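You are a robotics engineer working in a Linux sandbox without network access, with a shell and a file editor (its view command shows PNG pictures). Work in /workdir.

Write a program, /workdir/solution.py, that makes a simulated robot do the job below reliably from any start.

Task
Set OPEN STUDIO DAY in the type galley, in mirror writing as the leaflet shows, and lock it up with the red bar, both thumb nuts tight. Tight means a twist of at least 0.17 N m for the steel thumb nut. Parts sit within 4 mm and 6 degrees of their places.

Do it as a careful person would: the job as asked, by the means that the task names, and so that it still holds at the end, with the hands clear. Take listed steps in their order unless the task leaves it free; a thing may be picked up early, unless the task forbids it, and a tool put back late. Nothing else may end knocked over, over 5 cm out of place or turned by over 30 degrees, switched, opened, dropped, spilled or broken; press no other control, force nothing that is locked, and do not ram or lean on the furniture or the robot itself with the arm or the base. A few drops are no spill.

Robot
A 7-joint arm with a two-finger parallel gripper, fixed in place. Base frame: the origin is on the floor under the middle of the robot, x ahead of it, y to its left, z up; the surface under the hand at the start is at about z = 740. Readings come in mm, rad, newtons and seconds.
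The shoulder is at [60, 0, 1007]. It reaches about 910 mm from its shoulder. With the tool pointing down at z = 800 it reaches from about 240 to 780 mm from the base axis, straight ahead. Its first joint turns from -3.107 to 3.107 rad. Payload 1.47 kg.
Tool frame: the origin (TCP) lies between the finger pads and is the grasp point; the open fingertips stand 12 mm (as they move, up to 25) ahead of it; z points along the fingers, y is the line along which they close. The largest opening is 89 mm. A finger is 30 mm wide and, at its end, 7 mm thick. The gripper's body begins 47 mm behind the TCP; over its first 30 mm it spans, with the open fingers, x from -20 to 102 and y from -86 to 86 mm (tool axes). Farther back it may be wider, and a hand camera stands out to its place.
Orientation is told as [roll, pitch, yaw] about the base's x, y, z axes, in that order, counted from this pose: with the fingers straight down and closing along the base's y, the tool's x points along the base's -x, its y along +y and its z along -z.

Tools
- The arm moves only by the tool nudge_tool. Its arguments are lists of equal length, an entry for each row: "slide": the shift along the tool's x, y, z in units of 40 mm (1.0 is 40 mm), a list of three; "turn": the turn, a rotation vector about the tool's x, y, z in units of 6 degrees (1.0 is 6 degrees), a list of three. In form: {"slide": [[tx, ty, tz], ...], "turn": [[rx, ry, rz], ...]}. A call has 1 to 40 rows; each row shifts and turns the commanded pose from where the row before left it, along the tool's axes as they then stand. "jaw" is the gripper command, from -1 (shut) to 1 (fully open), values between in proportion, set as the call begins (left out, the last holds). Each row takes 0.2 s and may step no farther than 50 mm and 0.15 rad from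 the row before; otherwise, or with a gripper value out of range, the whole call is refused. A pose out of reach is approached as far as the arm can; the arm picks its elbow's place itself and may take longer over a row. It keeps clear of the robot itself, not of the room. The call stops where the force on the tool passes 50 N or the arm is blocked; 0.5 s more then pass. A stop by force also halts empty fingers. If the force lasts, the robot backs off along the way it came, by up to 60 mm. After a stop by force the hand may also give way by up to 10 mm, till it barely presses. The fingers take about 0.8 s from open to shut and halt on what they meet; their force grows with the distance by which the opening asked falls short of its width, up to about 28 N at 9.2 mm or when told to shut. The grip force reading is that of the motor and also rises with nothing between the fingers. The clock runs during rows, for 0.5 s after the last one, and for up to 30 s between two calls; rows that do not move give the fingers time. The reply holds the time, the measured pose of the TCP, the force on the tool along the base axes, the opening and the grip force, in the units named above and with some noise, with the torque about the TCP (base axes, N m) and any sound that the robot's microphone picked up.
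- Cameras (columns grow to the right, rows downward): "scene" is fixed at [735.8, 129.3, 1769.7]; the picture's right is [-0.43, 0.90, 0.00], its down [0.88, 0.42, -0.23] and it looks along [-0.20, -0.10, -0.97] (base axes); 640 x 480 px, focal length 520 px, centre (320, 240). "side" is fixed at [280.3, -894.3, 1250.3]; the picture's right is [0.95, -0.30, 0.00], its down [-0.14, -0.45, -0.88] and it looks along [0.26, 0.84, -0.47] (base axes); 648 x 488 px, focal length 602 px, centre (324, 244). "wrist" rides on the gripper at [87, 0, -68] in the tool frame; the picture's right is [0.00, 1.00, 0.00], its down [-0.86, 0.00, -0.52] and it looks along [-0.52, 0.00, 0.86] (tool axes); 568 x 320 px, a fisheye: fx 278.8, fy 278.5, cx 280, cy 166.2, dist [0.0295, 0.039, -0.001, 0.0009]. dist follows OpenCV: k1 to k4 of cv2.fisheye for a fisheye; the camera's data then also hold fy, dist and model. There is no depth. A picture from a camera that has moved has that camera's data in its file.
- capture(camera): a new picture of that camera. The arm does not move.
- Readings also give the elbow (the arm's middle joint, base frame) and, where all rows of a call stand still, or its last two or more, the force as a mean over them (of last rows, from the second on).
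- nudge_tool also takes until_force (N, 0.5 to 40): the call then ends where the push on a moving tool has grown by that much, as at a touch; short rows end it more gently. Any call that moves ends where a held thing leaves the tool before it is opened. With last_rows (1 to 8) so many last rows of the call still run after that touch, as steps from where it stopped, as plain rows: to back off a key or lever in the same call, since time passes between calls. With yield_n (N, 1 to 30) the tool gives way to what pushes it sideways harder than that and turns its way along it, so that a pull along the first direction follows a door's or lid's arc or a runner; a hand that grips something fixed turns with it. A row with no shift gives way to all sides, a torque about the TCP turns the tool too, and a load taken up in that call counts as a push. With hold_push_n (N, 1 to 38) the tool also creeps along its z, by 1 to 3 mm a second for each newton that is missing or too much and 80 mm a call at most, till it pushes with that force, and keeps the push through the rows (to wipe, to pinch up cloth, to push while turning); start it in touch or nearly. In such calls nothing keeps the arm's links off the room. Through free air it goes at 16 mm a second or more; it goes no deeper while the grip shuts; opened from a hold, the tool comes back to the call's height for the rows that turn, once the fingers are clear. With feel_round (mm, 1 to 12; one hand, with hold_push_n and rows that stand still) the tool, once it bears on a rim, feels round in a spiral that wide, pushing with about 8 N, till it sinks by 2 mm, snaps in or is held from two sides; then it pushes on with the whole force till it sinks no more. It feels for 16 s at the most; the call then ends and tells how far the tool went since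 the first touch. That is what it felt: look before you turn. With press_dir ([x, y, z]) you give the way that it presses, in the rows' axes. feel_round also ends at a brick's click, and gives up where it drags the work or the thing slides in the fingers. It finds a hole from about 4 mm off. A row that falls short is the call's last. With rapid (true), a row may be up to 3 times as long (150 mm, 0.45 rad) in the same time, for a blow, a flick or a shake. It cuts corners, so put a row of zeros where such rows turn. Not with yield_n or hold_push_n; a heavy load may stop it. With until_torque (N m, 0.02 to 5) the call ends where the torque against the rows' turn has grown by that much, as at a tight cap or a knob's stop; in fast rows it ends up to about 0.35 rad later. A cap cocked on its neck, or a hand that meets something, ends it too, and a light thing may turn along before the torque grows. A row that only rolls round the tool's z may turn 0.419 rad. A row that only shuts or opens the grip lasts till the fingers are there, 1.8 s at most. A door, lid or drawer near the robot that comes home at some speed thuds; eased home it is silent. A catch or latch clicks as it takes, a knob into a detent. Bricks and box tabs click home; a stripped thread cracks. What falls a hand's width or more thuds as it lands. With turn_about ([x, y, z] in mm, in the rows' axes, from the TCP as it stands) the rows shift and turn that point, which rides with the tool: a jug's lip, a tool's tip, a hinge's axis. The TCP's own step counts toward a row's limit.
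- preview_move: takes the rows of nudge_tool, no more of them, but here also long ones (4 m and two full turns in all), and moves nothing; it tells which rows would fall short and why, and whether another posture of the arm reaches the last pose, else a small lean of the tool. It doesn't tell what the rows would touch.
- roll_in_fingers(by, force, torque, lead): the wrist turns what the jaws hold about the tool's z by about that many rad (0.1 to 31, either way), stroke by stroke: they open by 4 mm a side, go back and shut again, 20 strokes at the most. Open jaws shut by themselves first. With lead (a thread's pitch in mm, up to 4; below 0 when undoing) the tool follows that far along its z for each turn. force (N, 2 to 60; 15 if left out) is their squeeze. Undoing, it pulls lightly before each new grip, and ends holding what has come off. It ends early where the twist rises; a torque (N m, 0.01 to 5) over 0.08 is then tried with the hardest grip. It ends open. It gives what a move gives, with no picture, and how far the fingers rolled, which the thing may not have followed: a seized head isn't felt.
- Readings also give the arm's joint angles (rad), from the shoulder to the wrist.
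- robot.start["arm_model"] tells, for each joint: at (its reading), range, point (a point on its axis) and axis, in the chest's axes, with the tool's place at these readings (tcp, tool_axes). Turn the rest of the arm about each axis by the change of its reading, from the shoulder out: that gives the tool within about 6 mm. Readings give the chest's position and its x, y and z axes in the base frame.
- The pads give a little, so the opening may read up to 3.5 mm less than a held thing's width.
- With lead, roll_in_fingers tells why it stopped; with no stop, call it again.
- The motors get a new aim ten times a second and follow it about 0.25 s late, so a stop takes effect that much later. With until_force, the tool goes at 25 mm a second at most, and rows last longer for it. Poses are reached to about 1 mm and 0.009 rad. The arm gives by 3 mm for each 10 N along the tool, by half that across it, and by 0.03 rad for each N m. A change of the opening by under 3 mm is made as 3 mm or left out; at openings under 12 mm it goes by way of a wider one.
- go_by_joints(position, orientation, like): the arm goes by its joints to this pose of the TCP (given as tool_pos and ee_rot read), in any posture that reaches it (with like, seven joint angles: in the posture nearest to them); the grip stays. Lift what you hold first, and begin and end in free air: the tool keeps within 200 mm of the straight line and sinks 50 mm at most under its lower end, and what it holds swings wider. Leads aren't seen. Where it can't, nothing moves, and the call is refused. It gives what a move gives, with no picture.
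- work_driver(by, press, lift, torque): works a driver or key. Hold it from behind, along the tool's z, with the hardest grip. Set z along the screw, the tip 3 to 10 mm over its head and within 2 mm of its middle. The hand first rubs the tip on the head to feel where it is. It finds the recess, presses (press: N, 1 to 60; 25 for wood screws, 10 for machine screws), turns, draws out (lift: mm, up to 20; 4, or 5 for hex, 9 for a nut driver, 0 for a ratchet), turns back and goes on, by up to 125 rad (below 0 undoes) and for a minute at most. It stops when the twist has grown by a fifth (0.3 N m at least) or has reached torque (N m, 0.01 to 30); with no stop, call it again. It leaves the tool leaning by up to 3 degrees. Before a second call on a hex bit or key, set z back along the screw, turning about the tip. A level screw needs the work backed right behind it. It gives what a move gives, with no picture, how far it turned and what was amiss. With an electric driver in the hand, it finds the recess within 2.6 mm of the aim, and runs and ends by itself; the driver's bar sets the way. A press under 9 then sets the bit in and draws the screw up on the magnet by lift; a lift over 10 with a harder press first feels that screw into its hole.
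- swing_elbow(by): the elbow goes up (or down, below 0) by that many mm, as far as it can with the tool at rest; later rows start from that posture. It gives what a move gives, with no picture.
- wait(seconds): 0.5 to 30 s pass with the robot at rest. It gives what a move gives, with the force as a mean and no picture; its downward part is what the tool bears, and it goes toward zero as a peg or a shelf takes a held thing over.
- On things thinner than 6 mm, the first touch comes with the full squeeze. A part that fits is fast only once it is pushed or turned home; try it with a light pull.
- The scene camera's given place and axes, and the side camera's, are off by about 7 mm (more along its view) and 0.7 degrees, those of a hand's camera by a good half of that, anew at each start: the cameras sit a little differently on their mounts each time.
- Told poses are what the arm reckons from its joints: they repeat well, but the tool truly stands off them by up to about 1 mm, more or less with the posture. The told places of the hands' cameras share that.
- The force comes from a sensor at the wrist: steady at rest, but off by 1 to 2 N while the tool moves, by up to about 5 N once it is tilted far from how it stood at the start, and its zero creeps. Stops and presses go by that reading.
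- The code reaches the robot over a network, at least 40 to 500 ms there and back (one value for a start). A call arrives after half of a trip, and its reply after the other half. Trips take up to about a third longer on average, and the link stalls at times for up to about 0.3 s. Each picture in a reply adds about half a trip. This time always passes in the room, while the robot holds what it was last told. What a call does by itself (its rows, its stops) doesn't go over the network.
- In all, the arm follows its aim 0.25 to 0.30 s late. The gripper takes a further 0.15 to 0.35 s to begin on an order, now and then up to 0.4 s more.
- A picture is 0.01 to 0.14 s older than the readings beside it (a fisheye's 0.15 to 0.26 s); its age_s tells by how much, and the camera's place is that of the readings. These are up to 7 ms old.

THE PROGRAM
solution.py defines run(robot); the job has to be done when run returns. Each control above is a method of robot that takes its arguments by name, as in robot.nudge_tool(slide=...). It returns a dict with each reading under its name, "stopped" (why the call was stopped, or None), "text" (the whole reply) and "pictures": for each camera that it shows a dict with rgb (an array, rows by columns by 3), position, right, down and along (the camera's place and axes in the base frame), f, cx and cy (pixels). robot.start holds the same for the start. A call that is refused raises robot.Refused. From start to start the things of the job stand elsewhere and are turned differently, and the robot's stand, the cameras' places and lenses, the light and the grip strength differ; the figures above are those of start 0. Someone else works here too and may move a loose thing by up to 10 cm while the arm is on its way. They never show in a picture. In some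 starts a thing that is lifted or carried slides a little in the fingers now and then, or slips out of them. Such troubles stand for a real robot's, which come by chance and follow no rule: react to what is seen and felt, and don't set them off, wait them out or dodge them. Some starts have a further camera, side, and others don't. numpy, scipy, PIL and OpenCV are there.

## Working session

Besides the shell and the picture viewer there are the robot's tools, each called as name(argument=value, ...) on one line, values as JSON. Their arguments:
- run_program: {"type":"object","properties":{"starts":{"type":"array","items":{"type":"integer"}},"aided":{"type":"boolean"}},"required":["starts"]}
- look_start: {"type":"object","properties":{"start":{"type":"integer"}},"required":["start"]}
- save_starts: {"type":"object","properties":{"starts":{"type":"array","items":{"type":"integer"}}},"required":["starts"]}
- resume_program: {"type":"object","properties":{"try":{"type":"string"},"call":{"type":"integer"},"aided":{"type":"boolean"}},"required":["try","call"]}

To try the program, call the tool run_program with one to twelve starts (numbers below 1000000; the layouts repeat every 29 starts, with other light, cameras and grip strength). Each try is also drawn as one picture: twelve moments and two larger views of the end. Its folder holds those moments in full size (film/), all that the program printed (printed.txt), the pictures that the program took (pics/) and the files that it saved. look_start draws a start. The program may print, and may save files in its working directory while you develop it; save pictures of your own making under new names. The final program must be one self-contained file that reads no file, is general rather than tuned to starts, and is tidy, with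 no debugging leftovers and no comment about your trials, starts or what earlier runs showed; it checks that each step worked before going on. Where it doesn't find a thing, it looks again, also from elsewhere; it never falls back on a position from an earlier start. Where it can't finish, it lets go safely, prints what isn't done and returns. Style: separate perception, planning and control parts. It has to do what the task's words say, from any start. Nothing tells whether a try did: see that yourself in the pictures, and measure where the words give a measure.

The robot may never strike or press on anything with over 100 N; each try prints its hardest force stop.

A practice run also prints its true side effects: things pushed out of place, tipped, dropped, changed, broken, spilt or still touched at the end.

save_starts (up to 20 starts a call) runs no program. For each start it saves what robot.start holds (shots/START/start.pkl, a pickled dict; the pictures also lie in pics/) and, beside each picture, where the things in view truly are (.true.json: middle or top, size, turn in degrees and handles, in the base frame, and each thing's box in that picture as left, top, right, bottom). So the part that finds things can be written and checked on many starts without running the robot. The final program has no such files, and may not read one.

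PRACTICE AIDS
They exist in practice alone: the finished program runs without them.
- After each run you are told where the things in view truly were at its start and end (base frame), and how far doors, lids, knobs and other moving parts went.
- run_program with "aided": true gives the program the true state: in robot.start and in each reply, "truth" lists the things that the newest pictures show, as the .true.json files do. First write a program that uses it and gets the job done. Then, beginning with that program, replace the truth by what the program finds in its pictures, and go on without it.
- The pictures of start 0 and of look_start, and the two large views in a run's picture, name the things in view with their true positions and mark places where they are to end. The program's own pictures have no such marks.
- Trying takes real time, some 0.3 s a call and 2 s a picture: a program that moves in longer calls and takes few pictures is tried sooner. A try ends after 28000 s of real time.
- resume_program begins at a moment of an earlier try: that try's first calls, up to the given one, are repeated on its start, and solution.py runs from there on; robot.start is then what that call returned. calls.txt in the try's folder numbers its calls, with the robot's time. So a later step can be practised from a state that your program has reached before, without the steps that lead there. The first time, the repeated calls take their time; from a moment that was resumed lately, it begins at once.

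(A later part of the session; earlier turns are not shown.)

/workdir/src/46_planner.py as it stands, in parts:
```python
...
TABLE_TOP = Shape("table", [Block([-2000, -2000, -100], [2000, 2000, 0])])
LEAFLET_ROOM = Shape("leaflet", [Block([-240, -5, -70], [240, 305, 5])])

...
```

View /workdir/x/o.png

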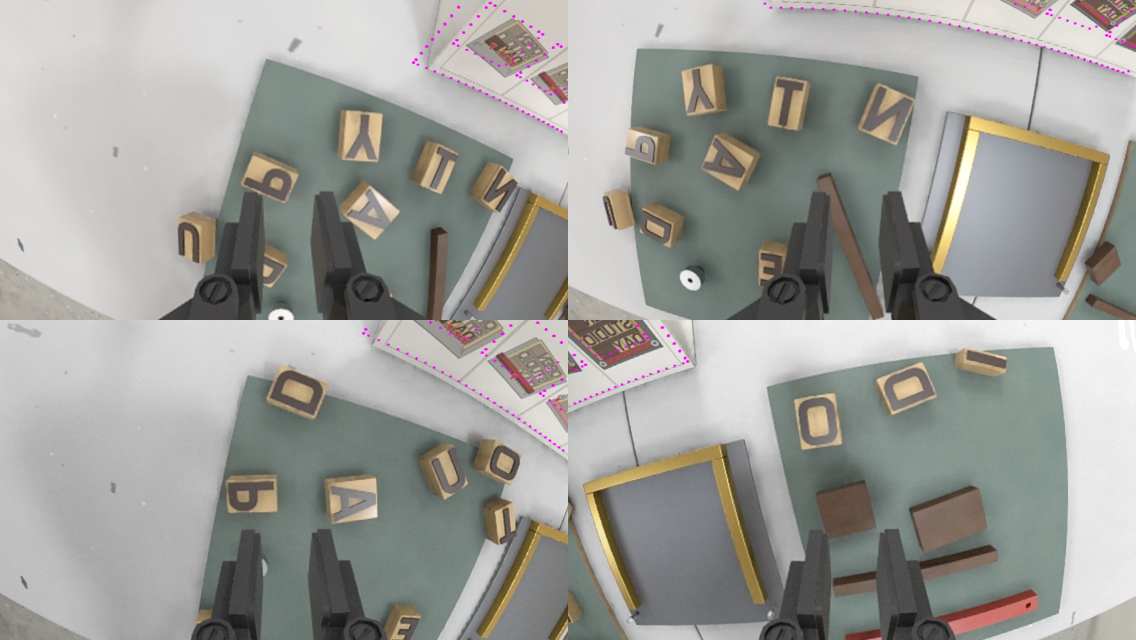

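```bash
cd /workdir && sed -i 's/Block(\[-240, -5, -70\], \[240, 305, 5\])/Block([-240, -8, -70], [240, 305, 11])/' src/46_planner.py && cat src/00_head.py src/46_planner.py
```

```text
"""Set OPEN STUDIO DAY in the type galley and lock it up with the red bar.

Lengths are in mm, angles in rad, forces in N, all in the robot's base frame
unless a name says otherwise.
"""

import collections
import contextlib
import functools
import itertools
import math
from dataclasses import dataclass, field, replace

import cv2
import numpy as np
from scipy.optimize import linear_sum_assignment
from scipy.spatial.transform import Rotation


class Setback(Exception):
    """A step did not go as meant. The job looks again, round the place if one is given, and retries."""

    def __init__(self, why, place=None):
        super().__init__(why)
        self.place = place


# =============================================================================
# Planning: what to do next, and the ways there
# =============================================================================

TAKING_SPREAD, RELEASE_SPREAD, ROLLING_SPREAD, OVERTRAVEL, OVERHANG = 3.5, 2.5, 8.5, 2.5, 3.5
STANDOFF, SIDE_GAP, LETTER_SETBACK, SPACING_SETBACK, BAR_DROP, NUT_GRIP_DEPTH = 42.0, 3.0, 14.0, 20.0, 10.0, 8.3
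EDGE_ROOM = 110.0
TABLE_TOP = Shape("table", [Block([-2000, -2000, -100], [2000, 2000, 0])])
LEAFLET_ROOM = Shape("leaflet", [Block([-240, -8, -70], [240, 305, 11])])


@dataclass(eq=False)
class Transfer:
    """Take a part with a grip and set it down at a pose."""
    part: Part
    grip: Grip
    goal: Pose
    cost: float


@dataclass(eq=False)
class Stroke:
    """Push something by leading the fingers, at an opening, from one pose to another."""
    start: Pose
    end: Pose
    opening: float
    cost: float


def cheapest(plans):
    return min((plan for plan in plans if plan and np.isfinite(plan.cost)), key=lambda plan: plan.cost, default=None)


class Planner:
    def __init__(self, bench, kinematics, camera):
        self.bench, self.kinematics, self.camera = bench, kinematics, camera
        self.failed_takings = []

    def obstacles(self, without=()):
        bench = self.bench
        bodies = [Body(TABLE_TOP, Pose(None, Z * bench.table)), *bench.mats, *bench.parts, bench.galley,
                  bench.leaflet and Body(LEAFLET_ROOM, bench.leaflet.pose)]
        return [body for body in bodies if body and body not in without]

    def ease(self, rig, poses, without=()):
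        """The cost of each pose for the arm and for the room that it leaves."""
        return self.kinematics.strain(poses) + tightness(clearance(rig, poses, self.obstacles(without)))

    def in_reach(self, poses):
        """Whether the arm can come down to each pose, and rise from it again."""
        tried = [*poses, *(pose @ Pose(None, -STANDOFF * Z) for pose in poses), *(pose.shifted(Z * 55) for pose in poses)]
        return np.isfinite(self.kinematics.strain(tried)).reshape(3, -1).all(0)

    # ---- ways through the air

    def flying_height(self, without=()):
        tops = [part.corners[:, 2].max() for part in self.bench.parts if part not in without]
        return max([self.bench.table + 36, *tops]) + 12

    def route(self, start, goal, rig, without=()):
        """Waypoints that rise over everything, pass the leaflet and stay within reach."""
        obstacles, height = self.obstacles(without), self.flying_height(without)
        frame = self.bench.frame
        for extra, detour in itertools.product((0, 30, 80, 160), (False, True)):
            ends = [pose.shifted(Z * max(0, height + extra - lowest(rig, pose))) for pose in (start, goal)]
            vias = [Pose(tool_axes(yaw_and_lean(end.R)[0]), np.r_[frame([-40, 0.8 * frame.local(end.p)[1], 0])[:2], end.p[2]])
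                    for end in ends if detour]
            points = [ends[0], *vias, ends[1]]
            poses = [pose for a, b in itertools.pairwise(points) for pose in self.kinematics.path(a, b, 25)]
            least = min(6, *clearance(rig, ends, obstacles)) - 0.5
            possible = np.isfinite(self.kinematics.strain(poses))
            if clearance(rig, poses, obstacles).min() > least and possible[min(possible.argmax(), 4):].all():
                break
        else:
            raise Setback("found no free way")
        return [point for point, onward in itertools.pairwise([*points, goal])
                if not point.is_near(onward) and not point.is_near(start)] + [goal]

    def way_inland(self, start, rig, without):
        """Waypoints that bring a load away from the table's edge before it is raised; none without need or room."""
        bench, short = self.bench, EDGE_ROOM - self.bench.inland(start.p)
        lifted = start.shifted(Z * max(5, bench.table + MAT_THICKNESS + 5 - lowest(rig, start)))
        for slant in (0, 0.6, -0.6) if short > 10 else ():
            poses = self.kinematics.path(lifted, lifted.shifted(bench.frame.R @ [short, short * slant, 0]), 8)
            if clearance(rig, poses, self.obstacles(without)).min() > 3 and np.isfinite(self.kinematics.strain(poses)).all():
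                return [lifted, poses[-1]]
        return []

    def viewpoints(self, target, distance, count=1, yaw=None, pitch=0.25):
        """Tool poses from which the hand's camera sees a place, each from another side."""
        outward = bearing(target - self.kinematics.shoulder)
        yaw = outward + math.pi if yaw is None else yaw
        sight = self.camera.mount.R @ [0, -math.sin(0.18), math.cos(0.18)]
        rig, poses, costs = moving_hand(FULL_OPENING), [], []
        for turn, tip, lean in itertools.product((0, 0.3, -0.3, 0.7, -0.7, 1.2, -1.2, 1.8, -1.8, 2.5, -2.5),
                                                 (0, -0.25, 0.25, 0.5), (0, 0.35, 0.7)):
            R = tool_axes(yaw + turn, heading(outward - math.pi / 2) * lean) @ rotation(Y * (pitch + tip))
            pose = Pose(R, target - R @ (self.camera.mount.p + sight * distance))
            poses.append(pose.shifted(Z * max(0, self.flying_height() + 14 - lowest(rig, pose))))
            costs.append(0.4 * abs(turn) + 1.5 * (abs(tip) + lean))
        sides = unit([pose(self.camera.mount.p) - target for pose in poses])
        costs += self.kinematics.strain(poses) + np.where(sides[:, 2] > 0.5, 0, np.inf)
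        costs[clearance(rig, poses, self.obstacles()) < AMPLE - 1] = np.inf
        chosen = []
        while len(chosen) < count and np.isfinite(costs.min()):
            chosen.append(poses[costs.argmin()])
            costs = costs + 4 * np.maximum(0, 0.75 - np.linalg.norm(sides - sides[costs.argmin()], axis=1))
        return chosen

    # ---- taking a part

    def takings(self, part, wanted, shallow=False, skews=(0,), without=()):
        """For each set of tool axes, the grips that are free where the part lies, with their costs."""
        choices = [Grip(Pose(axes, -25 * axes[:, 2]), 0, skew=skew) for axes in grip_axes(part) if wanted(axes) for skew in skews]
        if not choices:
            return
        poses, obstacles = [choice.on(part) for choice in choices], self.obstacles([part, *without])
        efforts = self.kinematics.strain(poses) + [angle_between(pose.R[:, 2], -Z) for pose in poses]
        for effort, choice in sorted(zip(efforts, choices), key=lambda pair: pair[0]):
            grips = grips_along(part.shape, choice.hold.R, shallow) if np.isfinite(effort) else []
            grips = [replace(grip, skew=choice.skew) for grip in grips]
            if grips:
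                poses = [grip.on(part) for grip in grips]
                gaps = clearance(bare_hand(grips[0].span(part), TAKING_SPREAD), poses, obstacles)
                costs = effort + tightness(gaps - 0.6) + [self._misgiving(pose) for pose in poses]
                free = [replace(grip, cost=grip.cost + cost) for grip, cost in zip(grips, costs) if np.isfinite(cost)]
                free = free and list(itertools.compress(free, self.in_reach([grip.on(part) for grip in free])))
                if free:
                    yield sorted(free, key=lambda grip: grip.cost)

    def _misgiving(self, pose):
        """The cost of a taking that is like ones which went wrong, and no shallower."""
        likes = [(failed.inverse() @ pose) for failed in self.failed_takings]
        count = sum(length(like.p) < 50 and like.p[2] > -1.2 and min(abs(like.R[1, 1]), like.R[2, 2]) > 0.99 for like in likes)
        return count if count < 2 else np.inf

    def taking_spread(self, part, grip):
        """How far the fingers may stand off the part as they come down; None if they have no room."""
        for spread, least in ((9, 2.5), (6, 2), (4.5, 1.5), (TAKING_SPREAD, 0.5)):
            if clearance(bare_hand(grip.span(part), spread), [grip.on(part)], self.obstacles([part]))[0] > least:
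                return spread
        return None

    def burden(self, part):
        """A loose part that rests on this one, if there is any."""
        lifted = [part.pose.shifted(Z * rise) for rise in (6, 15, 25)]
        slim = [Body(block("core", part.shape.size - 3, PLAIN), Pose())]
        return next((other for other in self.bench.parts if other is not part and not other.slot
                     and not other.flat and other.pose.p[2] > part.pose.p[2]
                     and clearance(slim, lifted, [other]).min() <= 0), None)

    def blockers(self, part):
        """The loose parts that are in the way of the easiest grips on a part."""
        loose = [other for other in self.bench.parts if other is not part and not other.slot]
        for grip, *_ in itertools.islice(self.takings(part, lambda axes: True, True, without=loose), 4):
            rig = bare_hand(grip.width, TAKING_SPREAD)
            yield from (other for other in loose if clearance(rig, [grip.on(part)], [other])[0] < 2)

    # ---- setting it in the galley

    def landing(self, slot):
        """Where a part is set down, in the galley's frame, and the gap that this leaves on its right."""
        if slot.shape is NUT:
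            return np.r_[slot.place[:2], STUD_HEIGHT + NUT.high[2]], 0.0
        if slot.shape is BAR:
            return slot.place + Z * BAR_DROP, 0.0
        size, right, back = slot.shape.size, INNER_HALF_WIDTH, HEAD_WALL
        for part in self.bench.parts:
            if part.slot and part.slot.line <= slot.line:
                x, y, _ = self.bench.galley.pose.local(part.pose.p) - part.shape.size / 2
                right, back = (min(right, x), back) if part.slot.line == slot.line else (right, min(back, y))
        gap = min(SIDE_GAP, (right + INNER_HALF_WIDTH - size[0]) / 2)
        setback = LETTER_SETBACK if slot.shape in LETTERS else SPACING_SETBACK
        return [right - gap, back - setback, 0] + size * [-0.5, -0.5, 0.5], gap

    def setting_room(self, part, slot, turn, grips, height=0.0):
        """The hand's least clearance as it sets a part in its slot, turned so, with each of some like grips."""
        place, gap = self.landing(slot)
        ends = [place] if slot.shape is REGLET else [place, place + X * gap]
        rig, obstacles = bare_hand(grips[0].width, RELEASE_SPREAD), self.obstacles([part])
        return np.min([clearance(rig, [self.bench.galley.pose @ Pose(turn, end + Z * height) @ grip.hold for grip in grips], obstacles)
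                       for end in ends], 0)

    def setting_costs(self, slot, turn, grips, part):
        costs = sum(tightness(self.setting_room(part, slot, turn, grips, height)) for height in (0, 3))
        if slot.shape is NUT:
            costs += [np.inf if NUT.high[2] - grip.hold([0, 0, fingertip(grip.width)])[2] > NUT_GRIP_DEPTH else 0 for grip in grips]
        if slot.shape is BAR:
            costs += [2.0 * (grip.hold.local(BAR.corners)[:, 0].max() > 84) for grip in grips]
        return costs + self.kinematics.strain([self.bench.galley.pose @ Pose(turn, self.landing(slot)[0]) @ grips[0].hold])

    def setting(self, part, slot):
        """The best way to take a part straight to its slot with the tool upright, or None."""
        def suits(turn, axes):
            return (turn @ axes)[2, 2] < -0.999 and (part.shape is NUT or abs((turn @ axes)[1, 1]) > 0.999)

        turns, plans = spin_choices(part.shape), []
        for grips in itertools.islice(self.takings(part, lambda axes: any(suits(turn, axes) for turn in turns)), 4):
            for turn in (turn for turn in turns if suits(turn, grips[0].hold.R)):
                costs = self.setting_costs(slot, turn, grips, part) + [grip.cost for grip in grips]
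                goal = self.bench.galley.pose @ Pose(turn, self.landing(slot)[0])
                grip = grips[costs.argmin()]
                plans.append(Transfer(part, grip, goal, costs.min() + self._swing(grip.on(part), goal @ grip.hold)))
        return cheapest(plans)

    def _swing(self, start, goal):
        return 0.1 * abs(np.diff(self.kinematics.solve([start, goal])[0][:, 6])[0])

    # ---- laying it down elsewhere, the right way up

    def free_spots(self, part):
        """Level places within easy reach that lie far from all else, the best first."""
        bench = self.bench
        extent = bench.frame.local(np.vstack([mat.corners for mat in bench.mats]))
        grid = np.meshgrid(*(spaced(extent[:, i].min() + 30, extent[:, i].max() - 30, 16) for i in (0, 1)), [0])
        spots = bench.frame(np.stack(grid, -1).reshape(-1, 3))
        spots[:, 2] = bench.ground(spots)
        reach = np.linalg.norm((spots - self.kinematics.shoulder)[:, :2], axis=1)
        level = np.all(bench.ground(spots[:, None] + ring(12) * 38) == spots[:, 2:], 1)
        room = room_round(spots + 8 * Z, [body for body in bench.things if body is not part])
        worth = (np.minimum(room, 40 + 1.5 * part.shape.radius) - 0.04 * np.linalg.norm(spots - part.pose.p, axis=1)
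                 - 0.3 * np.maximum(np.abs(reach - 470) - 90, 0))
        chosen = []
        for index in np.argsort(-worth):
            if level[index] and room[index] > 25 and all(length(spots[index] - spot) > 45 for spot in chosen):
                chosen.append(spots[index])
        return chosen[:7]

    def _lyings(self, shape, axes):
        """Ways to lay down a part that is held with these axes: its rotation, the face then up, and a cost."""
        closing, approach = axes[:, 1], axes[:, 2]
        square = Z if abs(closing[2]) < 0.5 else X
        for quarter in range(4):
            up = rotation(closing * quarter * math.pi / 2) @ square
            for short in (0, 0.13, 0.26, 0.39)[:3 + (shape is NUT)] if shape.size @ np.abs(up) < 50 else ():
                held_up = rotation(unit(np.cross(up, -approach)) * short) @ up
                lean = angle_between(held_up, -approach)
                if lean < STEEPEST_PITCH and (short == 0 or lean > 0.3):
                    yield rotation_between(held_up, Z), up, lean + 3.5 * short

    def laying(self, part, grips, spots, worst):
        """The best way to lay a part down with one of some grips of the same axes, or None."""
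        shape, plans = part.shape, []
        rig, obstacles = bare_hand(grips[0].width, 5), self.obstacles([part])
        margin = [Body(block("margin", shape.size + 24, PLAIN), Pose())]
        things = [body for body in self.bench.things if body is not part]
        for R, up, cost in self._lyings(shape, grips[0].hold.R):
            if wrongness(shape, up) > worst:
                continue
            goals = [Pose(spin @ R, spot + Z * rest_height(shape, R)) for spot in spots for spin in spins(16)]
            ranks = np.repeat(np.arange(len(spots)), 16)
            level = [np.ptp(self.bench.ground(goal(margin[0].shape.corners))) == 0 and self._on_table(goal(shape.corners)) for goal in goals]
            ahead = [goal @ grips[0].hold for goal in goals]
            costs = (cost + 0.1 * ranks + self.kinematics.strain(ahead) + np.where(level, 0, np.inf)
                     + tightness(clearance(margin, goals, things)))
            for index in np.argsort(costs)[:24]:
                if np.isfinite(costs[index]) and self.in_reach([ahead[index]])[0]:
                    each = tightness(clearance(rig, [goals[index] @ grip.hold for grip in grips], obstacles) - 0.6)
                    each += [grip.cost for grip in grips]
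                    if np.isfinite(each.min()):
                        plans.append(Transfer(part, grips[each.argmin()], goals[index], costs[index] + each.min()))
                        break
        return cheapest(plans)

    def _on_table(self, points):
        extent = self.bench.frame.local(np.vstack([mat.corners for mat in self.bench.mats]))[:, :2]
        points = self.bench.frame.local(points)[:, :2]
        return np.all((points > extent.min(0) + 10) & (points < extent.max(0) - 10))

    def relaying(self, part, righting):
        """The best way to move a part to a free place, with righting a quarter turn nearer to upright."""
        def suits(axes):
            return any(wrongness(shape, up) <= worst for _, up, _ in self._lyings(shape, axes))

        shape, spots, best = part.shape, self.free_spots(part), None
        worst = wrongness(shape, upper_face(part.pose.R)) - righting
        for skew in (0,) if shape in (NUT, REGLET, BAR) or righting else (0, 0.26, 0.45):
            for grips in self.takings(part, suits, True, {skew, -skew}):
                if best and best.cost < grips[0].cost + 0.3:
                    break
                best = cheapest([best, self.laying(part, grips, spots, worst)])
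            if best:
                break
        return best

    def tipping(self, part):
        """A way to lay a long part over a mat's edge, from where it rolls off its side onto its foot."""
        bench, shape = self.bench, part.shape
        lying = Pose(rotation_between(upper_face(part.pose.R), Z))
        goals = [Pose(mat.pose.R @ side, mat.pose(side @ [along, reach + OVERHANG, BOARD.high[2]]))
                 for mat in bench.mats for side in spins(4) if (mat.pose.R @ side @ Y) @ bench.frame.R[:, 0] > -0.5
                 for span, reach in [np.abs(side.T @ BOARD.high)[:2]]
                 for along in spaced(-1, 1, 0.25) * max(0, span - shape.high[0])]
        room = [Body(Shape("room", [Block([shape.low[0] - 5, -20, 0], [shape.high[0] + 5, 40, 10])]), Pose())]
        things = [body for body in bench.things if body is not part]
        goals = [goal @ Pose(spin, Z * rest_height(shape, lying.R)) @ lying
                 for goal, gap in zip(goals, clearance(room, goals, things)) if gap > 1 for spin in spins(2)]
        plans = []
        for grips in self.takings(part, lambda axes: (lying.R @ axes)[2, 2] < -0.98, shallow=True) if goals else []:
            poses = [goal @ grips[0].hold for goal in goals]
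            costs = self.ease(bare_hand(grips[0].width, ROLLING_SPREAD), poses, [part]) + np.where(self.in_reach(poses), 0, np.inf)
            costs += 30 / (10 + room_round([goal.p for goal in goals], things))
            plans.append(Transfer(part, grips[0], goals[costs.argmin()], grips[0].cost + costs.min()))
        return cheapest(plans)

    # ---- pushing lines home, and turning the nuts

    def closing_stroke(self, part):
        """A stroke with the fingers' narrow sides that pushes a set part, and what stands behind it, up to the head."""
        galley, way = self.bench.galley.pose, self.bench.galley.pose.R[:, 1]
        pushed = [other for other in self.bench.parts if other.slot]
        front = min(galley.local(other.corners)[:, 1].min() for other in pushed)
        x, end = galley.local(part.pose.p)[0], part.slot.place[1] - part.shape.high[1] + OVERTRAVEL
        opening, strokes = 70 if part.shape is REGLET else 0, []
        places = galley([[x, y - FINGER_HALF_WIDTH, 6 + fingertip(opening)] for y in (front - 5, end)])
        for half_turn in (0, math.pi):
            poses = [Pose(tool_axes(bearing(way) + half_turn), place) for place in places]
            cost = self.ease(bare_hand(opening), poses[:1])[0] + self.ease(bare_hand(opening), poses, pushed).max()
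            strokes.append(Stroke(*poses, opening, cost))
        return cheapest(strokes)

    def free_arc(self, slot):
        """The yaw at which to begin each screwing stroke on a stud, and the stroke's angle."""
        top = self.bench.galley.pose(slot.place) + Z * (NUT.high[2] + fingertip(2 * NUT_RADIUS))
        yaws = bearing(top - self.kinematics.shoulder) + math.pi - np.linspace(-2.7, 2.7, 37)
        poses = [Pose(tool_axes(yaw), top) for yaw in yaws]
        free = np.isfinite(self.kinematics.strain(poses))
        free &= clearance(bare_hand(2 * NUT_RADIUS, 7), poses, [Body(LEAFLET_ROOM, self.bench.leaflet.pose)]) > 8
        arcs = [(last - first, -abs(first + last - 36), first) for first in range(37)
                for last in range(first + 4, min(first + 21, 37)) if free[first:last + 1].all()]
        if not arcs:
            raise Setback("there is no room to turn the nut")
        steps, _, first = max(arcs)
        return yaws[first], steps * (yaws[0] - yaws[1])
```

```bash
cd /workdir && cat src/50_arm.py src/54_hand.py
```

```text
# =============================================================================
# Control: the arm
# =============================================================================


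class Arm:
    """Moves the tool to poses in the base frame and keeps track of the commanded pose."""

    ROW_SHIFT, ROW_TURN, MAX_ROWS = 40.0, math.radians(6), 40
    FELL_SHORT = "out of reach, approached as far as the arm can"

    def __init__(self, robot):
        self.robot = robot
        self.kinematics = Kinematics(robot.start)
        self.reply = robot.start
        self.aim = self.pose

    @property
    def pose(self):
        turn = Rotation.from_euler("xyz", self.reply["ee_rot"]).as_matrix()
        return Pose(turn @ POINTING_DOWN, self.reply["tool_pos"])

    @property
    def joints(self):
        return np.array(self.reply["joint angles"])

    @property
    def opening(self):
        return self.reply["gripper_width"]

    @property
    def force(self):
        return np.array(self.reply.get("mean force", self.reply["force"]))

    def follow(self, poses, **options):
        """Runs through the poses, a row each. True if they all ran without a stop."""
        for first in range(0, len(poses), self.MAX_ROWS):
            chain = [self.aim] + poses[first:first + self.MAX_ROWS]
            steps = [a.inverse() @ b for a, b in itertools.pairwise(chain)]
            self.reply = self.robot.nudge_tool(
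                slide=[(step.p / self.ROW_SHIFT).tolist() for step in steps],
                turn=[(rotation_vector(step.R) / self.ROW_TURN).tolist() for step in steps],
                **options)
            if self.reply["stopped"] or self.FELL_SHORT in self.reply or not self.pose.is_near(chain[-1], 8, 0.08):
                self.aim = self.pose
                return False
            self.aim = chain[-1]
        return True

    def _heed(self):
        """Draws the record of the commanded pose to within the joints' play of the measured one."""
        off = self.pose.inverse() @ self.aim
        turn = rotation_vector(off.R)
        log("heed", length(off.p), length(turn))
        self.aim = self.pose @ Pose(rotation(unit(turn) * min(length(turn), 0.004)), unit(off.p) * min(length(off.p), 0.5))

    def path(self, goal, step):
        return self.kinematics.path(self.aim, goal, step, self.joints[6])

    def move(self, goal, step=40.0, rest=0):
        """A straight move through free air; rest adds rows for the arm to come to a stand."""
        for _ in range(3):
            if self.follow(self.path(goal, step) + [goal] * rest):
                if rest:
                    self._heed()
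                return
            if self.reply["stopped"]:
                break
        raise Setback(f"the arm stopped short: {self.reply['stopped'] or 'out of reach'}")

    def feel(self, goal, force, step=2.0):
        """Moves to the goal unless the tool touches something. True if it got there."""
        return self.follow(self.path(goal, step) + [goal], until_force=force)

    def settle(self, goal, points, force, within=0.45):
        """Comes down onto the goal till some points of the tool's frame are over theirs. False at a touch.

        The joints' friction leaves a like error after each like approach, so the aim can allow for it.
        """
        aim = goal
        for _ in range(4):
            self.move(aim.shifted(Z * 5), step=15)
            if not self.feel(aim, force):
                return False
            log("  settle", goal.p - self.pose.p, rotation_vector(goal.R @ self.pose.R.T), np.abs(goal(points) - self.pose(points))[:, :2].max())
            if np.abs(goal(points) - self.pose(points))[:, :2].max() < within:
                break
            aim = aim.shifted(0.8 * (goal.p - self.pose.p)).turned(0.8 * rotation_vector(goal.R @ self.pose.R.T))
        return True

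    def roll(self, by, **options):
        self.reply = self.robot.roll_in_fingers(by=by, **options)
        self.aim = self.pose
        return self.reply["fingers rolled"]

    def spin(self, by):
        """Turns the tool about its own axis, in the long rows that such a turn allows."""
        start, count = self.aim, math.ceil(abs(by) / 0.4)
        self.follow([start @ Pose(rotation(Z * by * (i + 1) / count)) for i in range(count)])

    @property
    def twisted(self):
        """Whether the elbow has wandered far from the posture that the plans assume."""
        return abs(self.joints[Kinematics.ELBOW_SWING]) > 0.85

    @property
    def cramped(self):
        """Whether the arm is all but stretched or folded."""
        least, most = Kinematics.ELBOW_RANGE
        return not least - 0.05 < self.joints[Kinematics.ELBOW] < most + 0.05

    def go_by_joints(self, goal):
        """Goes to the goal in the plain elbow-up posture. False if there is no such way."""
        angles = Rotation.from_matrix(goal.R @ POINTING_DOWN).as_euler("xyz")
        try:
            self.reply = self.robot.go_by_joints(
                position=goal.p.tolist(), orientation=angles.tolist(),
                like=self.kinematics.solve([goal])[0][0].tolist())
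        except self.robot.Refused:
            return False
        self.aim = goal
        self._heed()
        return True

    def set_opening(self, width, rows=1):
        self.follow([self.aim] * rows, jaw=float(np.clip(2 * width / FULL_OPENING - 1, -1, 1)))


# =============================================================================
# Control: handling the parts
# =============================================================================

HOVER, LEAST_DEPTH = 29.0, 5.0
TOUCH, SIDE_PUSH, PUSH = 3.0, 2.7, 3.5
NUT_TORQUE, LEAST_NUT_TORQUE, NUT_LEAD, NUT_TURNING = 0.26, 0.21, 1.0, 50.0


class Hand:
    """Takes, carries, sets and pushes parts, and checks each step by sight and touch."""

    def __init__(self, arm, scout):
        self.arm, self.scout, self.bench, self.planner = arm, scout, scout.bench, scout.planner
        self.part = self.grip = None
        self.turned = collections.defaultdict(float)

    # ---- taking and carrying

    def take(self, part, grip):
        arm, planner = self.arm, self.planner
        opening = grip.span(part) + 2 * (planner.taking_spread(part, grip) or TAKING_SPREAD)
        expected = part.pose
        planner.failed_takings.append(grip.on(part))
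        self.scout.fly(grip.on(part) @ Pose(None, -STANDOFF * Z), opening)
        if not self.bench.confirm(part, [self.scout.look()]):
            self._lose(part, f"the {part.name} is not where it was")
        if length(part.pose.p - expected.p) > 5 or planner.taking_spread(part, grip) is None:
            raise Setback(f"the {part.name} has shifted")
        goal = grip.on(part)
        arm.move(goal @ Pose(None, -(STANDOFF - 12) * Z), step=8)
        if not arm.feel(goal, TOUCH + 1, step=3):
            log("touched", grip.depth, goal.local(arm.pose.p))
            if grip.depth + goal.local(arm.pose.p)[2] < LEAST_DEPTH:
                self._withdraw()
                self._lose(part, "the fingers met something on the way down")
            arm.move(goal @ Pose(None, Z * (goal.local(arm.pose.p)[2] - 1)))
        hold = grip.hold @ goal.inverse() @ arm.pose
        arm.set_opening(0)
        log("gripped", part.name, arm.opening, grip.width, arm.force, hold.p)
        if not grip.width - 3.1 < arm.opening < grip.span(part) + 2.1:
            arm.set_opening(max(opening, arm.opening + 5))
            self._withdraw()
            self._lose(part, f"the fingers did not close on the {part.name} as they should")
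        planner.failed_takings.clear()
        skew = np.interp(arm.opening, [grip.width, grip.span(part)], [0, grip.skew])
        hold = Pose(rotation(part.pose.R[2] * skew)) @ self._centred(hold, grip.hold)
        self.part, self.grip = part, Grip(hold, arm.opening)
        self._track()

    @staticmethod
    def _centred(hold, planned):
        """The hold once the closing fingers have squared the part and drawn it to their middle."""
        R = rotation_between(hold.R[:, 1], planned.R[:, 1]) @ hold.R
        return Pose(R, hold.p - R[:, 1] * (hold.p @ R[:, 1]))

    def _come_down(self, goal):
        if not self.arm.feel(goal, TOUCH + 1, step=3):
            self._withdraw()
            raise Setback("the fingers met something on the way down", goal.p)

    def _withdraw(self):
        self.arm.move(self.arm.aim @ Pose(None, -STANDOFF * Z), step=10, rest=1)

    def _lose(self, part, why):
        """Forgets a part, so that it is searched for anew."""
        self.part = None
        self.bench.parts.remove(part)
        raise Setback(why, part.pose.p)

    def _track(self):
        """Moves the model of the held part with the tool, or gives it up if it has left the fingers."""
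        self.part.pose = self.arm.pose @ self.grip.hold.inverse()
        if self.arm.opening < self.grip.width - 3 or "left the tool" in (self.arm.reply["stopped"] or ""):
            self._lose(self.part, f"the {self.part.name} slipped out")

    def carry(self, goal):
        """Takes the held part to a pose; a nut, which would roll if it fell, keeps away from the table's edge."""
        rig = [*bare_hand(self.grip.width), Body(self.part.shape, self.grip.hold.inverse())]
        for pose in self.planner.way_inland(self.arm.aim, rig, [self.part]) if self.part.shape is NUT else []:
            self._move(pose, step=12)
        route = self.planner.route(self.arm.aim, goal @ self.grip.hold, rig, [self.part])
        for pose in route:
            self._move(pose, step=12 if length((pose.p - self.arm.aim.p)[:2]) < 1 else 30, rest=pose is route[-1])

    def _move(self, pose, **options):
        try:
            self.arm.move(pose, **options)
        finally:
            self._track()

    def _feel(self, shift, force=TOUCH, step=2.0):
        """Shifts the held part unless it touches something. True if it went all the way."""
        free = self.arm.feel(self.arm.aim.shifted(shift), force, step)
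        self._track()
        return free

    def look_in_hand(self):
        """Measures how the part now sits in the fingers. Gives the view, or None if it shows no such part."""
        view = self.scout.look()
        pose = self.bench.held_pose(self.part, view)
        if pose is None:
            return None
        self.part.pose, self.grip.hold = pose, pose.inverse() @ view.tool
        return view

    def release(self, spread):
        self.arm.set_opening(self.grip.width + 2 * spread + 0.6)
        self.part = None
        self._withdraw()

    # ---- laying a part down

    def lay_down(self, goal):
        """Lays the held part down on the bench, and finds it again there."""
        above = goal.shifted(Z * 12)
        self.carry(above)
        rig = bare_hand(self.grip.width, 5)
        if self.look_in_hand() and clearance(rig, [goal @ self.grip.hold], self.planner.obstacles([self.part]))[0] > 0:
            self._move(above @ self.grip.hold, step=10)
        self._put(20)

    def tip_over(self, goal):
        """Lays the held part over a mat's edge and opens just so far that it rolls a quarter turn."""
        self.carry(goal.shifted(Z * 12))
        self.look_in_hand()
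        self.arm.settle(goal.shifted(Z * 3) @ self.grip.hold, self.grip.hold.local(self.part.shape.corners), TOUCH, 0.8)
        self._put(8, ROLLING_SPREAD)

    def let_go(self):
        """Frees the hand of what it holds, on a free place if there is one."""
        plan = self.planner.laying(self.part, [self.grip], self.planner.free_spots(self.part), 2)
        if plan:
            self.lay_down(plan.goal)
        else:
            self._put(120)

    def _put(self, reach, spread=5):
        part = self.part
        self._feel(-Z * reach)
        self.release(spread)
        self.bench.parts.remove(part)
        self.scout.search(part.pose.p)

    # ---- setting a part in the galley

    def _over(self, turn, place, height):
        """The held part's pose with its foot at a height over a place in the galley."""
        return self.bench.galley.pose @ Pose(turn, np.r_[place[:2], height + self.part.shape.high[2]])

    def _height(self):
        """How high the held part's foot is over the galley's bed."""
        return self.bench.galley.pose.local(self.part.pose.p)[2] - self.part.shape.high[2]

    def _sight(self, slot, turn):
        """Looks afresh at the held part and the galley under it. Gives how much higher than planned to let go."""
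        name, view = self.part.name, self.look_in_hand()
        if not view:
            raise Setback(f"the {name} does not sit in the fingers as it should")
        if self.bench.track_galley([view]) is False:
            raise Setback("the galley has been moved", self.bench.galley.pose.p)
        room = functools.partial(self.planner.setting_room, self.part, slot, turn, [self.grip])
        lift = np.clip(1.2 - room()[0], 0, 5 if slot.shape is BAR else 2)
        log("room", room()[0], room(lift)[0])
        if room(lift)[0] < -0.3:
            raise Setback(f"the {name} has slid too far in the fingers")
        return lift

    def _descend(self, turn, place, start, end, exact=False):
        """Lowers the held part over a place from one height to another. True if it touched nothing."""
        tool = self._over(turn, place, start) @ self.grip.hold
        if not exact:
            self._move(tool, step=8)
        elif not self.arm.settle(tool, self.grip.hold.local(self.part.shape.corners), TOUCH):
            self._track()
            return False
        return self._feel(Z * (end - start), step=1.5 if exact else 2.0)

    def _rise(self, height):
        self._move(self.arm.aim.shifted(Z * (height - self._height())), step=8, rest=1)

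    def _pack(self, reach):
        """Pushes the held part sideways against what stands to its right."""
        right = self.bench.galley.pose.R[:, 0]
        self._feel(right * reach, SIDE_PUSH, step=0.6)
        log("packed", self.bench.galley.pose.local(self.part.pose.p), self.arm.force, self.arm.reply["stopped"])
        self._move(self.arm.aim.shifted(right * ((self.arm.pose.p - self.arm.aim.p) @ right - 0.8)))

    def _seat(self, part, slot, place, turn):
        part.slot, part.flat, part.pose = slot, True, self.bench.galley.pose @ Pose(turn, place)

    def set_type(self, slot, turn):
        """Sets a letter, quad or reglet a little short of its line, close against what stands to its right."""
        part, bench = self.part, self.bench
        self.carry(self._over(turn, self.planner.landing(slot)[0], HOVER))
        for attempt in range(6):
            self._sight(slot, turn)
            place, gap = self.planner.landing(slot)
            if slot.shape is REGLET:
                aside = 0.9 * (-1) ** attempt * ((attempt + 1) // 2)
                self._descend(turn, place + X * aside, WALL_HEIGHT + 2.5, -3, exact=True)
            else:
                aside = SIDE_GAP + 0.7 * attempt
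                if self._descend(turn, place + X * (gap - aside), HOVER, WALL_HEIGHT + 3 if slot.ends_line else 2):
                    self._pack(aside + 1.5 + 2 * max(0, 1.2 - gap))
                    self._feel(-Z * (self._height() + 3), step=1.5)
            log("down", part.name, self._height(), bench.galley.pose.local(part.pose.p) - place, gap, self.arm.reply["stopped"])
            if self._height() < 3:
                break
            self._rise(HOVER)
        else:
            raise Setback(f"the {part.name} does not go down into the galley")
        place[:2] = bench.galley.pose.local(part.pose.p)[:2]
        self.release(RELEASE_SPREAD)
        self._seat(part, slot, place, turn)
        view = self.scout.look()
        bench.track_galley([view])
        self.scout.check_set_parts([view], [other for other in bench.set_parts if other.slot.line == slot.line])
        log("set", part.name, *(self.bench.offset(part) if part.slot and part in self.bench.parts else ["LOST"]))

    def set_bar(self, slot, turn):
        """Threads the bar over both studs, and lets it slide down them."""
        part = self.part
        self.carry(self._over(turn, slot.place, HOVER))
        for aside in [np.zeros(3), *ring(4) * 0.8, *ring(6) * 1.5]:
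            drop = BAR_DROP + self._sight(slot, turn)
            self._descend(turn, slot.place + aside, STUD_HEIGHT + 2.5, drop, exact=True)
            log("thread", self._height(), self.bench.galley.pose.local(self.part.pose.p) - slot.place, self.arm.reply["stopped"])
            if self._height() < drop + 2:
                break
            self._rise(HOVER)
        else:
            raise Setback("the red bar does not go over the studs")
        self.release(RELEASE_SPREAD)
        self._seat(part, slot, slot.place, turn)

    def set_nut(self, slot):
        """Sets the held nut on its stud and gives it a first turn."""
        part, (yaw, stroke) = self.part, self.planner.free_arc(slot)
        self.carry(self._over(self._upright(yaw), slot.place, HOVER))
        self._sight(slot, self._upright(yaw))
        turn = self._upright(yaw)
        if self._askew():
            raise Setback("the nut sits askew in the fingers")
        self._descend(turn, slot.place, STUD_HEIGHT + 3, STUD_HEIGHT - 4, exact=True)
        log("nut down", self._height(), self.bench.galley.pose.local(self.part.pose.p) - slot.place, self.grip.hold.p, self.arm.reply["stopped"])
        if not self.look_in_hand() or self._askew():
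            self._rise(HOVER)
            raise Setback("the nut has tipped in the fingers")
        self.part = None
        self._seat(part, slot, slot.place + Z * (STUD_HEIGHT - BAR.size[2]), turn)
        self.turned[slot] = self.arm.roll(stroke, force=15, torque=NUT_TORQUE, lead=NUT_LEAD)

    def _askew(self):
        """Whether the held nut is too far off the tool's axis to be screwed on."""
        log("askew?", self.grip.hold.inverse().p, angle_between(self.grip.hold.R[:, 2], -Z))
        return length(self.grip.hold.inverse().p[:2]) > 2.2 or angle_between(self.grip.hold.R[:, 2], -Z) > 0.12

    def _upright(self, yaw):
        """The held nut's axes in the galley's frame when it stands upright and the tool has a yaw."""
        turn = self.bench.galley.pose.R.T @ tool_axes(yaw) @ self.grip.hold.R.T
        return rotation_between(turn[:, 2], Z) @ turn

    def tighten(self, nut):
        """Turns a nut down its stud, stroke by stroke, until the wrist feels the twist asked for."""
        arm, bench, slot = self.arm, self.bench, nut.slot
        (yaw, stroke), thread = self.planner.free_arc(slot), STUD_HEIGHT - BAR.size[2]

        def grip():
            rise = max(0, thread - self.turned[slot] * NUT_LEAD / math.tau)
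            nut.pose = Pose(nut.pose.R, bench.galley.pose(slot.place + Z * rise))
            return Pose(tool_axes(yaw), nut.pose.p + Z * (NUT.high[2] - NUT_GRIP_DEPTH + 0.8 + fingertip(2 * NUT_RADIUS)))

        self.scout.fly(grip().shifted(Z * 30), 2 * NUT_RADIUS + 13)
        view = self.scout.look()
        if bench.track_galley([view]) is False or not bench.confirm(nut, [view]) or length(bench.offset(nut)[0][:2]) > 3:
            self.turned[slot] = 0.0
            self._lose(nut, "the nut is not on its stud")
        self._come_down(grip())
        for _ in range(math.ceil(NUT_TURNING / stroke)):
            torque = NUT_TORQUE if self.turned[slot] < NUT_TURNING else LEAST_NUT_TORQUE
            self.turned[slot] += arm.roll(stroke, force=15, torque=torque, lead=NUT_LEAD)
            log("rolled", self.turned[slot], arm.reply["strokes"], arm.reply["stopped"], self.bench.galley.pose.local(arm.pose.p), arm.joints[6], arm.opening)
            if arm.reply["stopped"]:
                nut.home = "torque asked for" in arm.reply["stopped"]
                break
            arm.spin(-((yaw - yaw_and_lean(arm.aim.R)[0] + 1) % math.tau - 1))
            arm.move(grip(), rest=1)
        grip()
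        self._withdraw()

    # ---- pushing lines home

    def close_up(self, part):
        """Pushes a set part, and the line behind it, up to the head. Gives by how much it fell short."""
        arm, bench, stroke = self.arm, self.bench, self.planner.closing_stroke(part)
        if not stroke:
            raise Setback("there is no room for the fingers", part.pose.p)
        self.scout.fly(stroke.start.shifted(Z * 28), stroke.opening)
        self._come_down(stroke.start)
        end, way = stroke.end, bench.galley.pose.R[:, 1]
        if (end.p - arm.aim.p) @ way < 7 or arm.feel(end.shifted(-6 * way), PUSH):
            arm.feel(end, PUSH, step=0.6)
        short = max(0, (end.p - arm.pose.p) @ way - OVERTRAVEL)
        log("pushed", part.name, (end.p - arm.pose.p) @ way - OVERTRAVEL, arm.force, arm.reply["stopped"])
        arm.move(arm.aim.shifted(-4 * way), step=4)
        for other in bench.set_parts:
            if other is part or other.slot.line < part.slot.line:
                other.pose = other.pose.shifted(way * max(0, -bench.offset(other)[0][1] - short))
        return short
```

```bash
cd /workdir && cat src/56_job.py src/44_grips.py src/42_clearance.py
```

```text
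# =============================================================================
# Control: the job
# =============================================================================

MOST_STEPS_PER_SLOT, MOST_SEARCHES = 24, 3
PLACE_TOLERANCE, ANGLE_TOLERANCE = 4.0, math.radians(6)


class Job:
    """Fills the slots in the leaflet's order, always going by what is seen now."""

    def __init__(self, robot):
        self.robot, self.arm, self.bench = robot, Arm(robot), Bench()
        self.scout = Scout(robot, self.arm, self.bench)
        self.planner, self.hand = self.scout.planner, Hand(self.arm, self.scout)
        self.pushes, self.searches = collections.Counter(), collections.Counter()
        self.setback = self.laid = None

    def run(self):
        try:
            if any(self.attempt(self.scout.survey, sweep) for sweep in (SURVEY, NEAR_SURVEY, SURVEY)):
                self.work()
        finally:
            self.stand_clear()
            self.report()

    def attempt(self, step, *arguments):
        """Takes a step. False if it met a setback, which is then kept for the recovery."""
        self.setback = None
        try:
            step(*arguments)
        except (Setback, self.robot.Refused) as trouble:
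            print(f"Setback: {trouble}.")
            self.setback = trouble
        return self.setback is None

    def open_slots(self):
        """The slots that are empty or, for the nuts, not yet tight."""
        done = [part.slot for part in self.bench.set_parts if part.home or part.shape is not NUT]
        return [slot for slot in SLOTS if slot not in done]

    def work(self):
        steps, checked = collections.Counter(), False
        while self.setback or self.open_slots() or not checked:
            slot = next(iter(self.open_slots()), None)
            steps[slot] += 1
            if steps[slot] > MOST_STEPS_PER_SLOT or self.searches[slot] > MOST_SEARCHES:
                return
            if self.setback:
                self.attempt(self.recover, getattr(self.setback, "place", None))
            elif slot:
                self.attempt(self.advance, slot)
            else:
                checked = self.attempt(self.scout.check_forme, 2) and not self.open_slots()

    def recover(self, place):
        if self.hand.part:
            self.hand.let_go()
        if place is not None:
            self.scout.search(place)

    def advance(self, slot):
        """Takes one step toward filling a slot."""
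        bench = self.bench
        strays = bench.strays()
        if not strays and slot.shape is not REGLET and self.slack_parts(slot):
            return self.close_up(self.slack_parts(slot))
        if slot not in bench.empty_slots:
            return self.hand.tighten(next(part for part in bench.parts if part.slot is slot))
        loose = [part for part in bench.parts if part.shape is slot.shape and not part.slot]
        if not loose and not strays:
            self.searches[slot] += 1
            return self.scout.search(bench.galley.pose.p)
        part = max(loose or strays, key=lambda part: (part in strays, self.was_laid(part), bench.frame.local(part.pose.p)[1]))
        first = next((stray for stray in strays if stray is not part), part)
        first = self.planner.burden(first) or first
        if first.doubtful:
            return self.scout.inspect(first)
        plan = self.planner.setting(part, slot) if first is part and part in loose else None
        log("== slot", SLOTS.index(slot), first.name, first.pose.p, plan and plan.cost)
        if plan:
            self.set(plan, slot)
        else:
            self.rearrange(first)

    def was_laid(self, part):
        """Whether a part is the one that was last laid ready."""
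        return self.laid is not None and length(part.pose.p - self.laid) < 50

    def set(self, plan, slot):
        turn = self.bench.galley.pose.R.T @ plan.goal.R
        self.hand.take(plan.part, plan.grip)
        if slot.shape is NUT:
            self.hand.set_nut(slot)
        elif slot.shape is BAR:
            self.hand.set_bar(slot, turn)
            self.scout.check_forme(2)
            plan.part.home = plan.part.slot is slot
        else:
            self.hand.set_type(slot, turn)

    def rearrange(self, part):
        """Rights a part, or brings it to a free place, or else clears a neighbour away from it."""
        planner, wrong = self.planner, wrongness(part.shape, upper_face(part.pose.R))
        log("== rearrange", part.name, part.pose.p, wrong, part.flat)
        tipping = planner.tipping(part) if wrong and part.flat and part.shape in (REGLET, BAR) else None
        plans = itertools.chain([tipping], (planner.relaying(part, righting) for righting in ([1, 0] if wrong else [0])),
                                (planner.relaying(other, 0) for other in planner.blockers(part)))
        plan = next(filter(None, plans), None)
        if plan is None:
            self.bench.parts.remove(part)
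            raise Setback(f"found no grip on the {part.name}", part.pose.p)
        self.hand.take(plan.part, plan.grip)
        self.laid = plan.goal.p if plan.part is part else None
        (self.hand.tip_over if tipping else self.hand.lay_down)(plan.goal)

    def slack_parts(self, slot):
        """The parts of the line before a slot that have yet to be pushed up to the head."""
        return [part for part in self.bench.set_parts
                if part.slot.line == slot.line - 1 < len(FORME) and not part.home and not self.bench.is_enclosed(part)]

    def close_up(self, parts):
        """Pushes parts home; one that stops at the same place time and again is as far as it goes."""
        for part in parts:
            short = self.hand.close_up(part)
            part.home = short < 1.8 + 0.5 * self.pushes[part.slot]
            self.pushes[part.slot] += 1
        self.scout.check_forme()

    def stand_clear(self):
        if self.hand.part:
            self.attempt(self.hand.let_go)
        self.attempt(self.arm.move, self.arm.aim.shifted(Z * np.clip(self.bench.table + 200 - self.arm.aim.p[2], 0, 120)))

    def report(self):
        faults = [f"the {slot.shape.name} of line {slot.line + 1} is not set" for slot in self.bench.empty_slots]
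        for part in self.bench.set_parts:
            shift, angle = self.bench.offset(part)
            if length(shift) > PLACE_TOLERANCE or angle > ANGLE_TOLERANCE:
                faults.append(f"the {part.name} of line {part.slot.line + 1} is {length(shift):.0f} mm off its place")
            if part.shape is NUT and not part.home:
                faults.append("a thumb nut is not tight")
        print("Not done: " + "; ".join(faults) + "." if faults else "The forme is set and locked up.")


def run(robot):
    Job(robot).run()


# =============================================================================
# Planning: grips
# =============================================================================

STEEPEST_PITCH, STEEPEST_ROLL = math.radians(62), math.radians(38)


@dataclass(eq=False)
class Grip:
    """A way to hold a part: the tool's pose in the part's frame.

    With a skew the hand comes down turned by that much; the part turns to it, or is held by two corners.
    """
    hold: Pose
    width: float
    depth: float = 0.0
    cost: float = 0.0
    skew: float = 0.0

    def on(self, part):
        return part.pose.turned(Z * self.skew) @ self.hold

    def span(self, part):
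        """How wide the part is between the fingers before they shut."""
        return np.ptp(part.corners @ self.on(part).R[:, 1]) if self.skew else self.width


def spin_choices(shape):
    """The turns that make no odds to a part."""
    return spins(12) if shape is NUT else symmetries(shape)


def grip_axes(part):
    """Tool axes, in the part's frame, that close on two opposite faces and come from above."""
    up = part.pose.R[2]
    if part.shape is NUT:
        closings = spins(12, first=bearing(up) + math.pi / 2) @ X
    else:
        closings = [side * way for way, size in zip(np.eye(3), part.shape.size) for side in (1, -1) if size < 70]
    for closing in closings:
        if abs(closing @ up) < math.sin(STEEPEST_ROLL):
            square = Z if abs(closing[2]) < 0.5 else X
            for pitch in np.arange(36) * math.tau / 36:
                approach = rotation(closing * pitch) @ square
                if -approach @ up > math.cos(STEEPEST_PITCH):
                    yield np.array([np.cross(closing, approach), closing, approach]).T


def grips_along(shape, axes, shallow):
    """The grips with these tool axes in which the pads cover enough of the part, the firmest first."""
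    body, closing = shape.solids[0], axes[:, 1]
    if shape is NUT:
        width, area, pad = 2 * NUT_RADIUS, 20 * NUT_HEAD, 12
        asides = [0] if abs(axes[2, 2]) > 0.999 else np.arange(-9, 10, 3)
        marks = np.outer(spaced(body.low[2], body.high[2], 0.3), Z)
    else:
        width, pad = shape.size @ np.abs(closing), 15
        area = np.prod(body.high - body.low) / ((body.high - body.low) @ np.abs(closing))
        asides = np.arange(-44, 45, 4) if shape.radius > 60 else np.arange(-12, 13, 1.5)
        grid = [[0] if abs(closing[i]) > 0.5 else spaced(body.low[i], body.high[i], 0.75) for i in range(3)]
        marks = np.stack(np.meshgrid(*grid), -1).reshape(-1, 3)
    across, _, deep = (marks @ axes).T
    depths, grips = np.r_[[4.3] if shallow else [], np.arange(6.5, 23, 1.5)], []
    for aside in asides:
        between = deep[np.abs(across - aside) < pad]
        for depth in depths if len(between) else []:
            tip = between.min() + depth
            covered = area * np.sum(between < tip) / len(marks)
            if covered > 90 and tip < between.max() + 6:
                hold = Pose(axes, axes @ [aside, 0, tip - fingertip(width)])
                grips.append(Grip(hold, width, depth, 120 / min(covered, 330) + abs(aside) / 30))
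    return sorted(grips, key=lambda grip: grip.cost)


def tightness(gap):
    """The cost of passing something this closely."""
    return np.where(gap > 0.9, 1.2 / np.maximum(gap, 0.9) ** 1.5, np.inf)


# =============================================================================
# Planning: clearance
# =============================================================================

AMPLE = 12.0


def boxes(bodies):
    """The axes, centres and half sizes of all the bodies' solids."""
    solids = [(body.pose, solid) for body in bodies for solid in body.shape.solids]
    return (np.array([pose.R for pose, _ in solids]),
            np.array([pose((solid.low + solid.high) / 2) for pose, solid in solids]),
            np.array([(solid.high - solid.low) / 2 for _, solid in solids]))


def box_gaps(axes, offset, half, other_half):
    """The widest gap along any separating axis; axes and offset give each other box in its partner's frame."""
    own, other = np.broadcast_to(np.eye(3), axes.shape), axes.transpose(0, 2, 1)
    ways = np.hstack([own, other, unit(np.cross(own[:, :, None], other[:, None])).reshape(-1, 9, 3)])
    gaps = (np.abs(ways @ offset[..., None]) - np.abs(ways) @ half[..., None]
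            - np.abs(ways @ axes) @ other_half[..., None])
    return gaps.max((1, 2))


def clearance(rig, poses, obstacles):
    """For each pose, the least gap between the obstacles and the bodies that ride on it."""
    least = np.full(len(poses), AMPLE)
    if not obstacles or not poses:
        return least
    (R, centre, half), (fixed_R, fixed_centre, fixed_half) = boxes(rig), boxes(obstacles)
    turns, places = np.array([pose.R for pose in poses]), np.array([pose.p for pose in poses])
    R, centre = turns[:, None] @ R, centre @ turns.transpose(0, 2, 1) + places[:, None]
    extent, fixed_extent = dot(np.abs(R), half[:, None]), dot(np.abs(fixed_R), fixed_half[:, None])
    near = np.abs(centre[:, :, None] - fixed_centre) < extent[:, :, None] + fixed_extent + AMPLE
    n, m, k = np.nonzero(near.all(-1))
    inward = R[n, m].transpose(0, 2, 1)
    offset = dot(inward, (fixed_centre[k] - centre[n, m])[:, None])
    np.minimum.at(least, n, box_gaps(inward @ fixed_R[k], offset, half[m], fixed_half[k]))
    return least


def room_round(points, bodies):
    """How far each point is from the nearest of some bodies."""
    gaps = [np.maximum(body.shape.low - local, local - body.shape.high) for body in bodies for local in [body.pose.local(points)]]
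    return np.linalg.norm(np.maximum(gaps, 0), axis=-1).min(0)


def lowest(rig, pose):
    """The height of the lowest point of the bodies that ride on a pose."""
    R, centre, half = boxes(rig)
    return np.min(pose(centre)[:, 2] - dot(np.abs(pose.R[2] @ R), half))


def bare_hand(opening=0.0, spread=0.0):
    return [Body(hand(opening, spread), Pose())]


def moving_hand(widest):
    """The room that the hand takes at any opening up to the widest."""
    return bare_hand(17, max(0, widest - 17) / 2)
```

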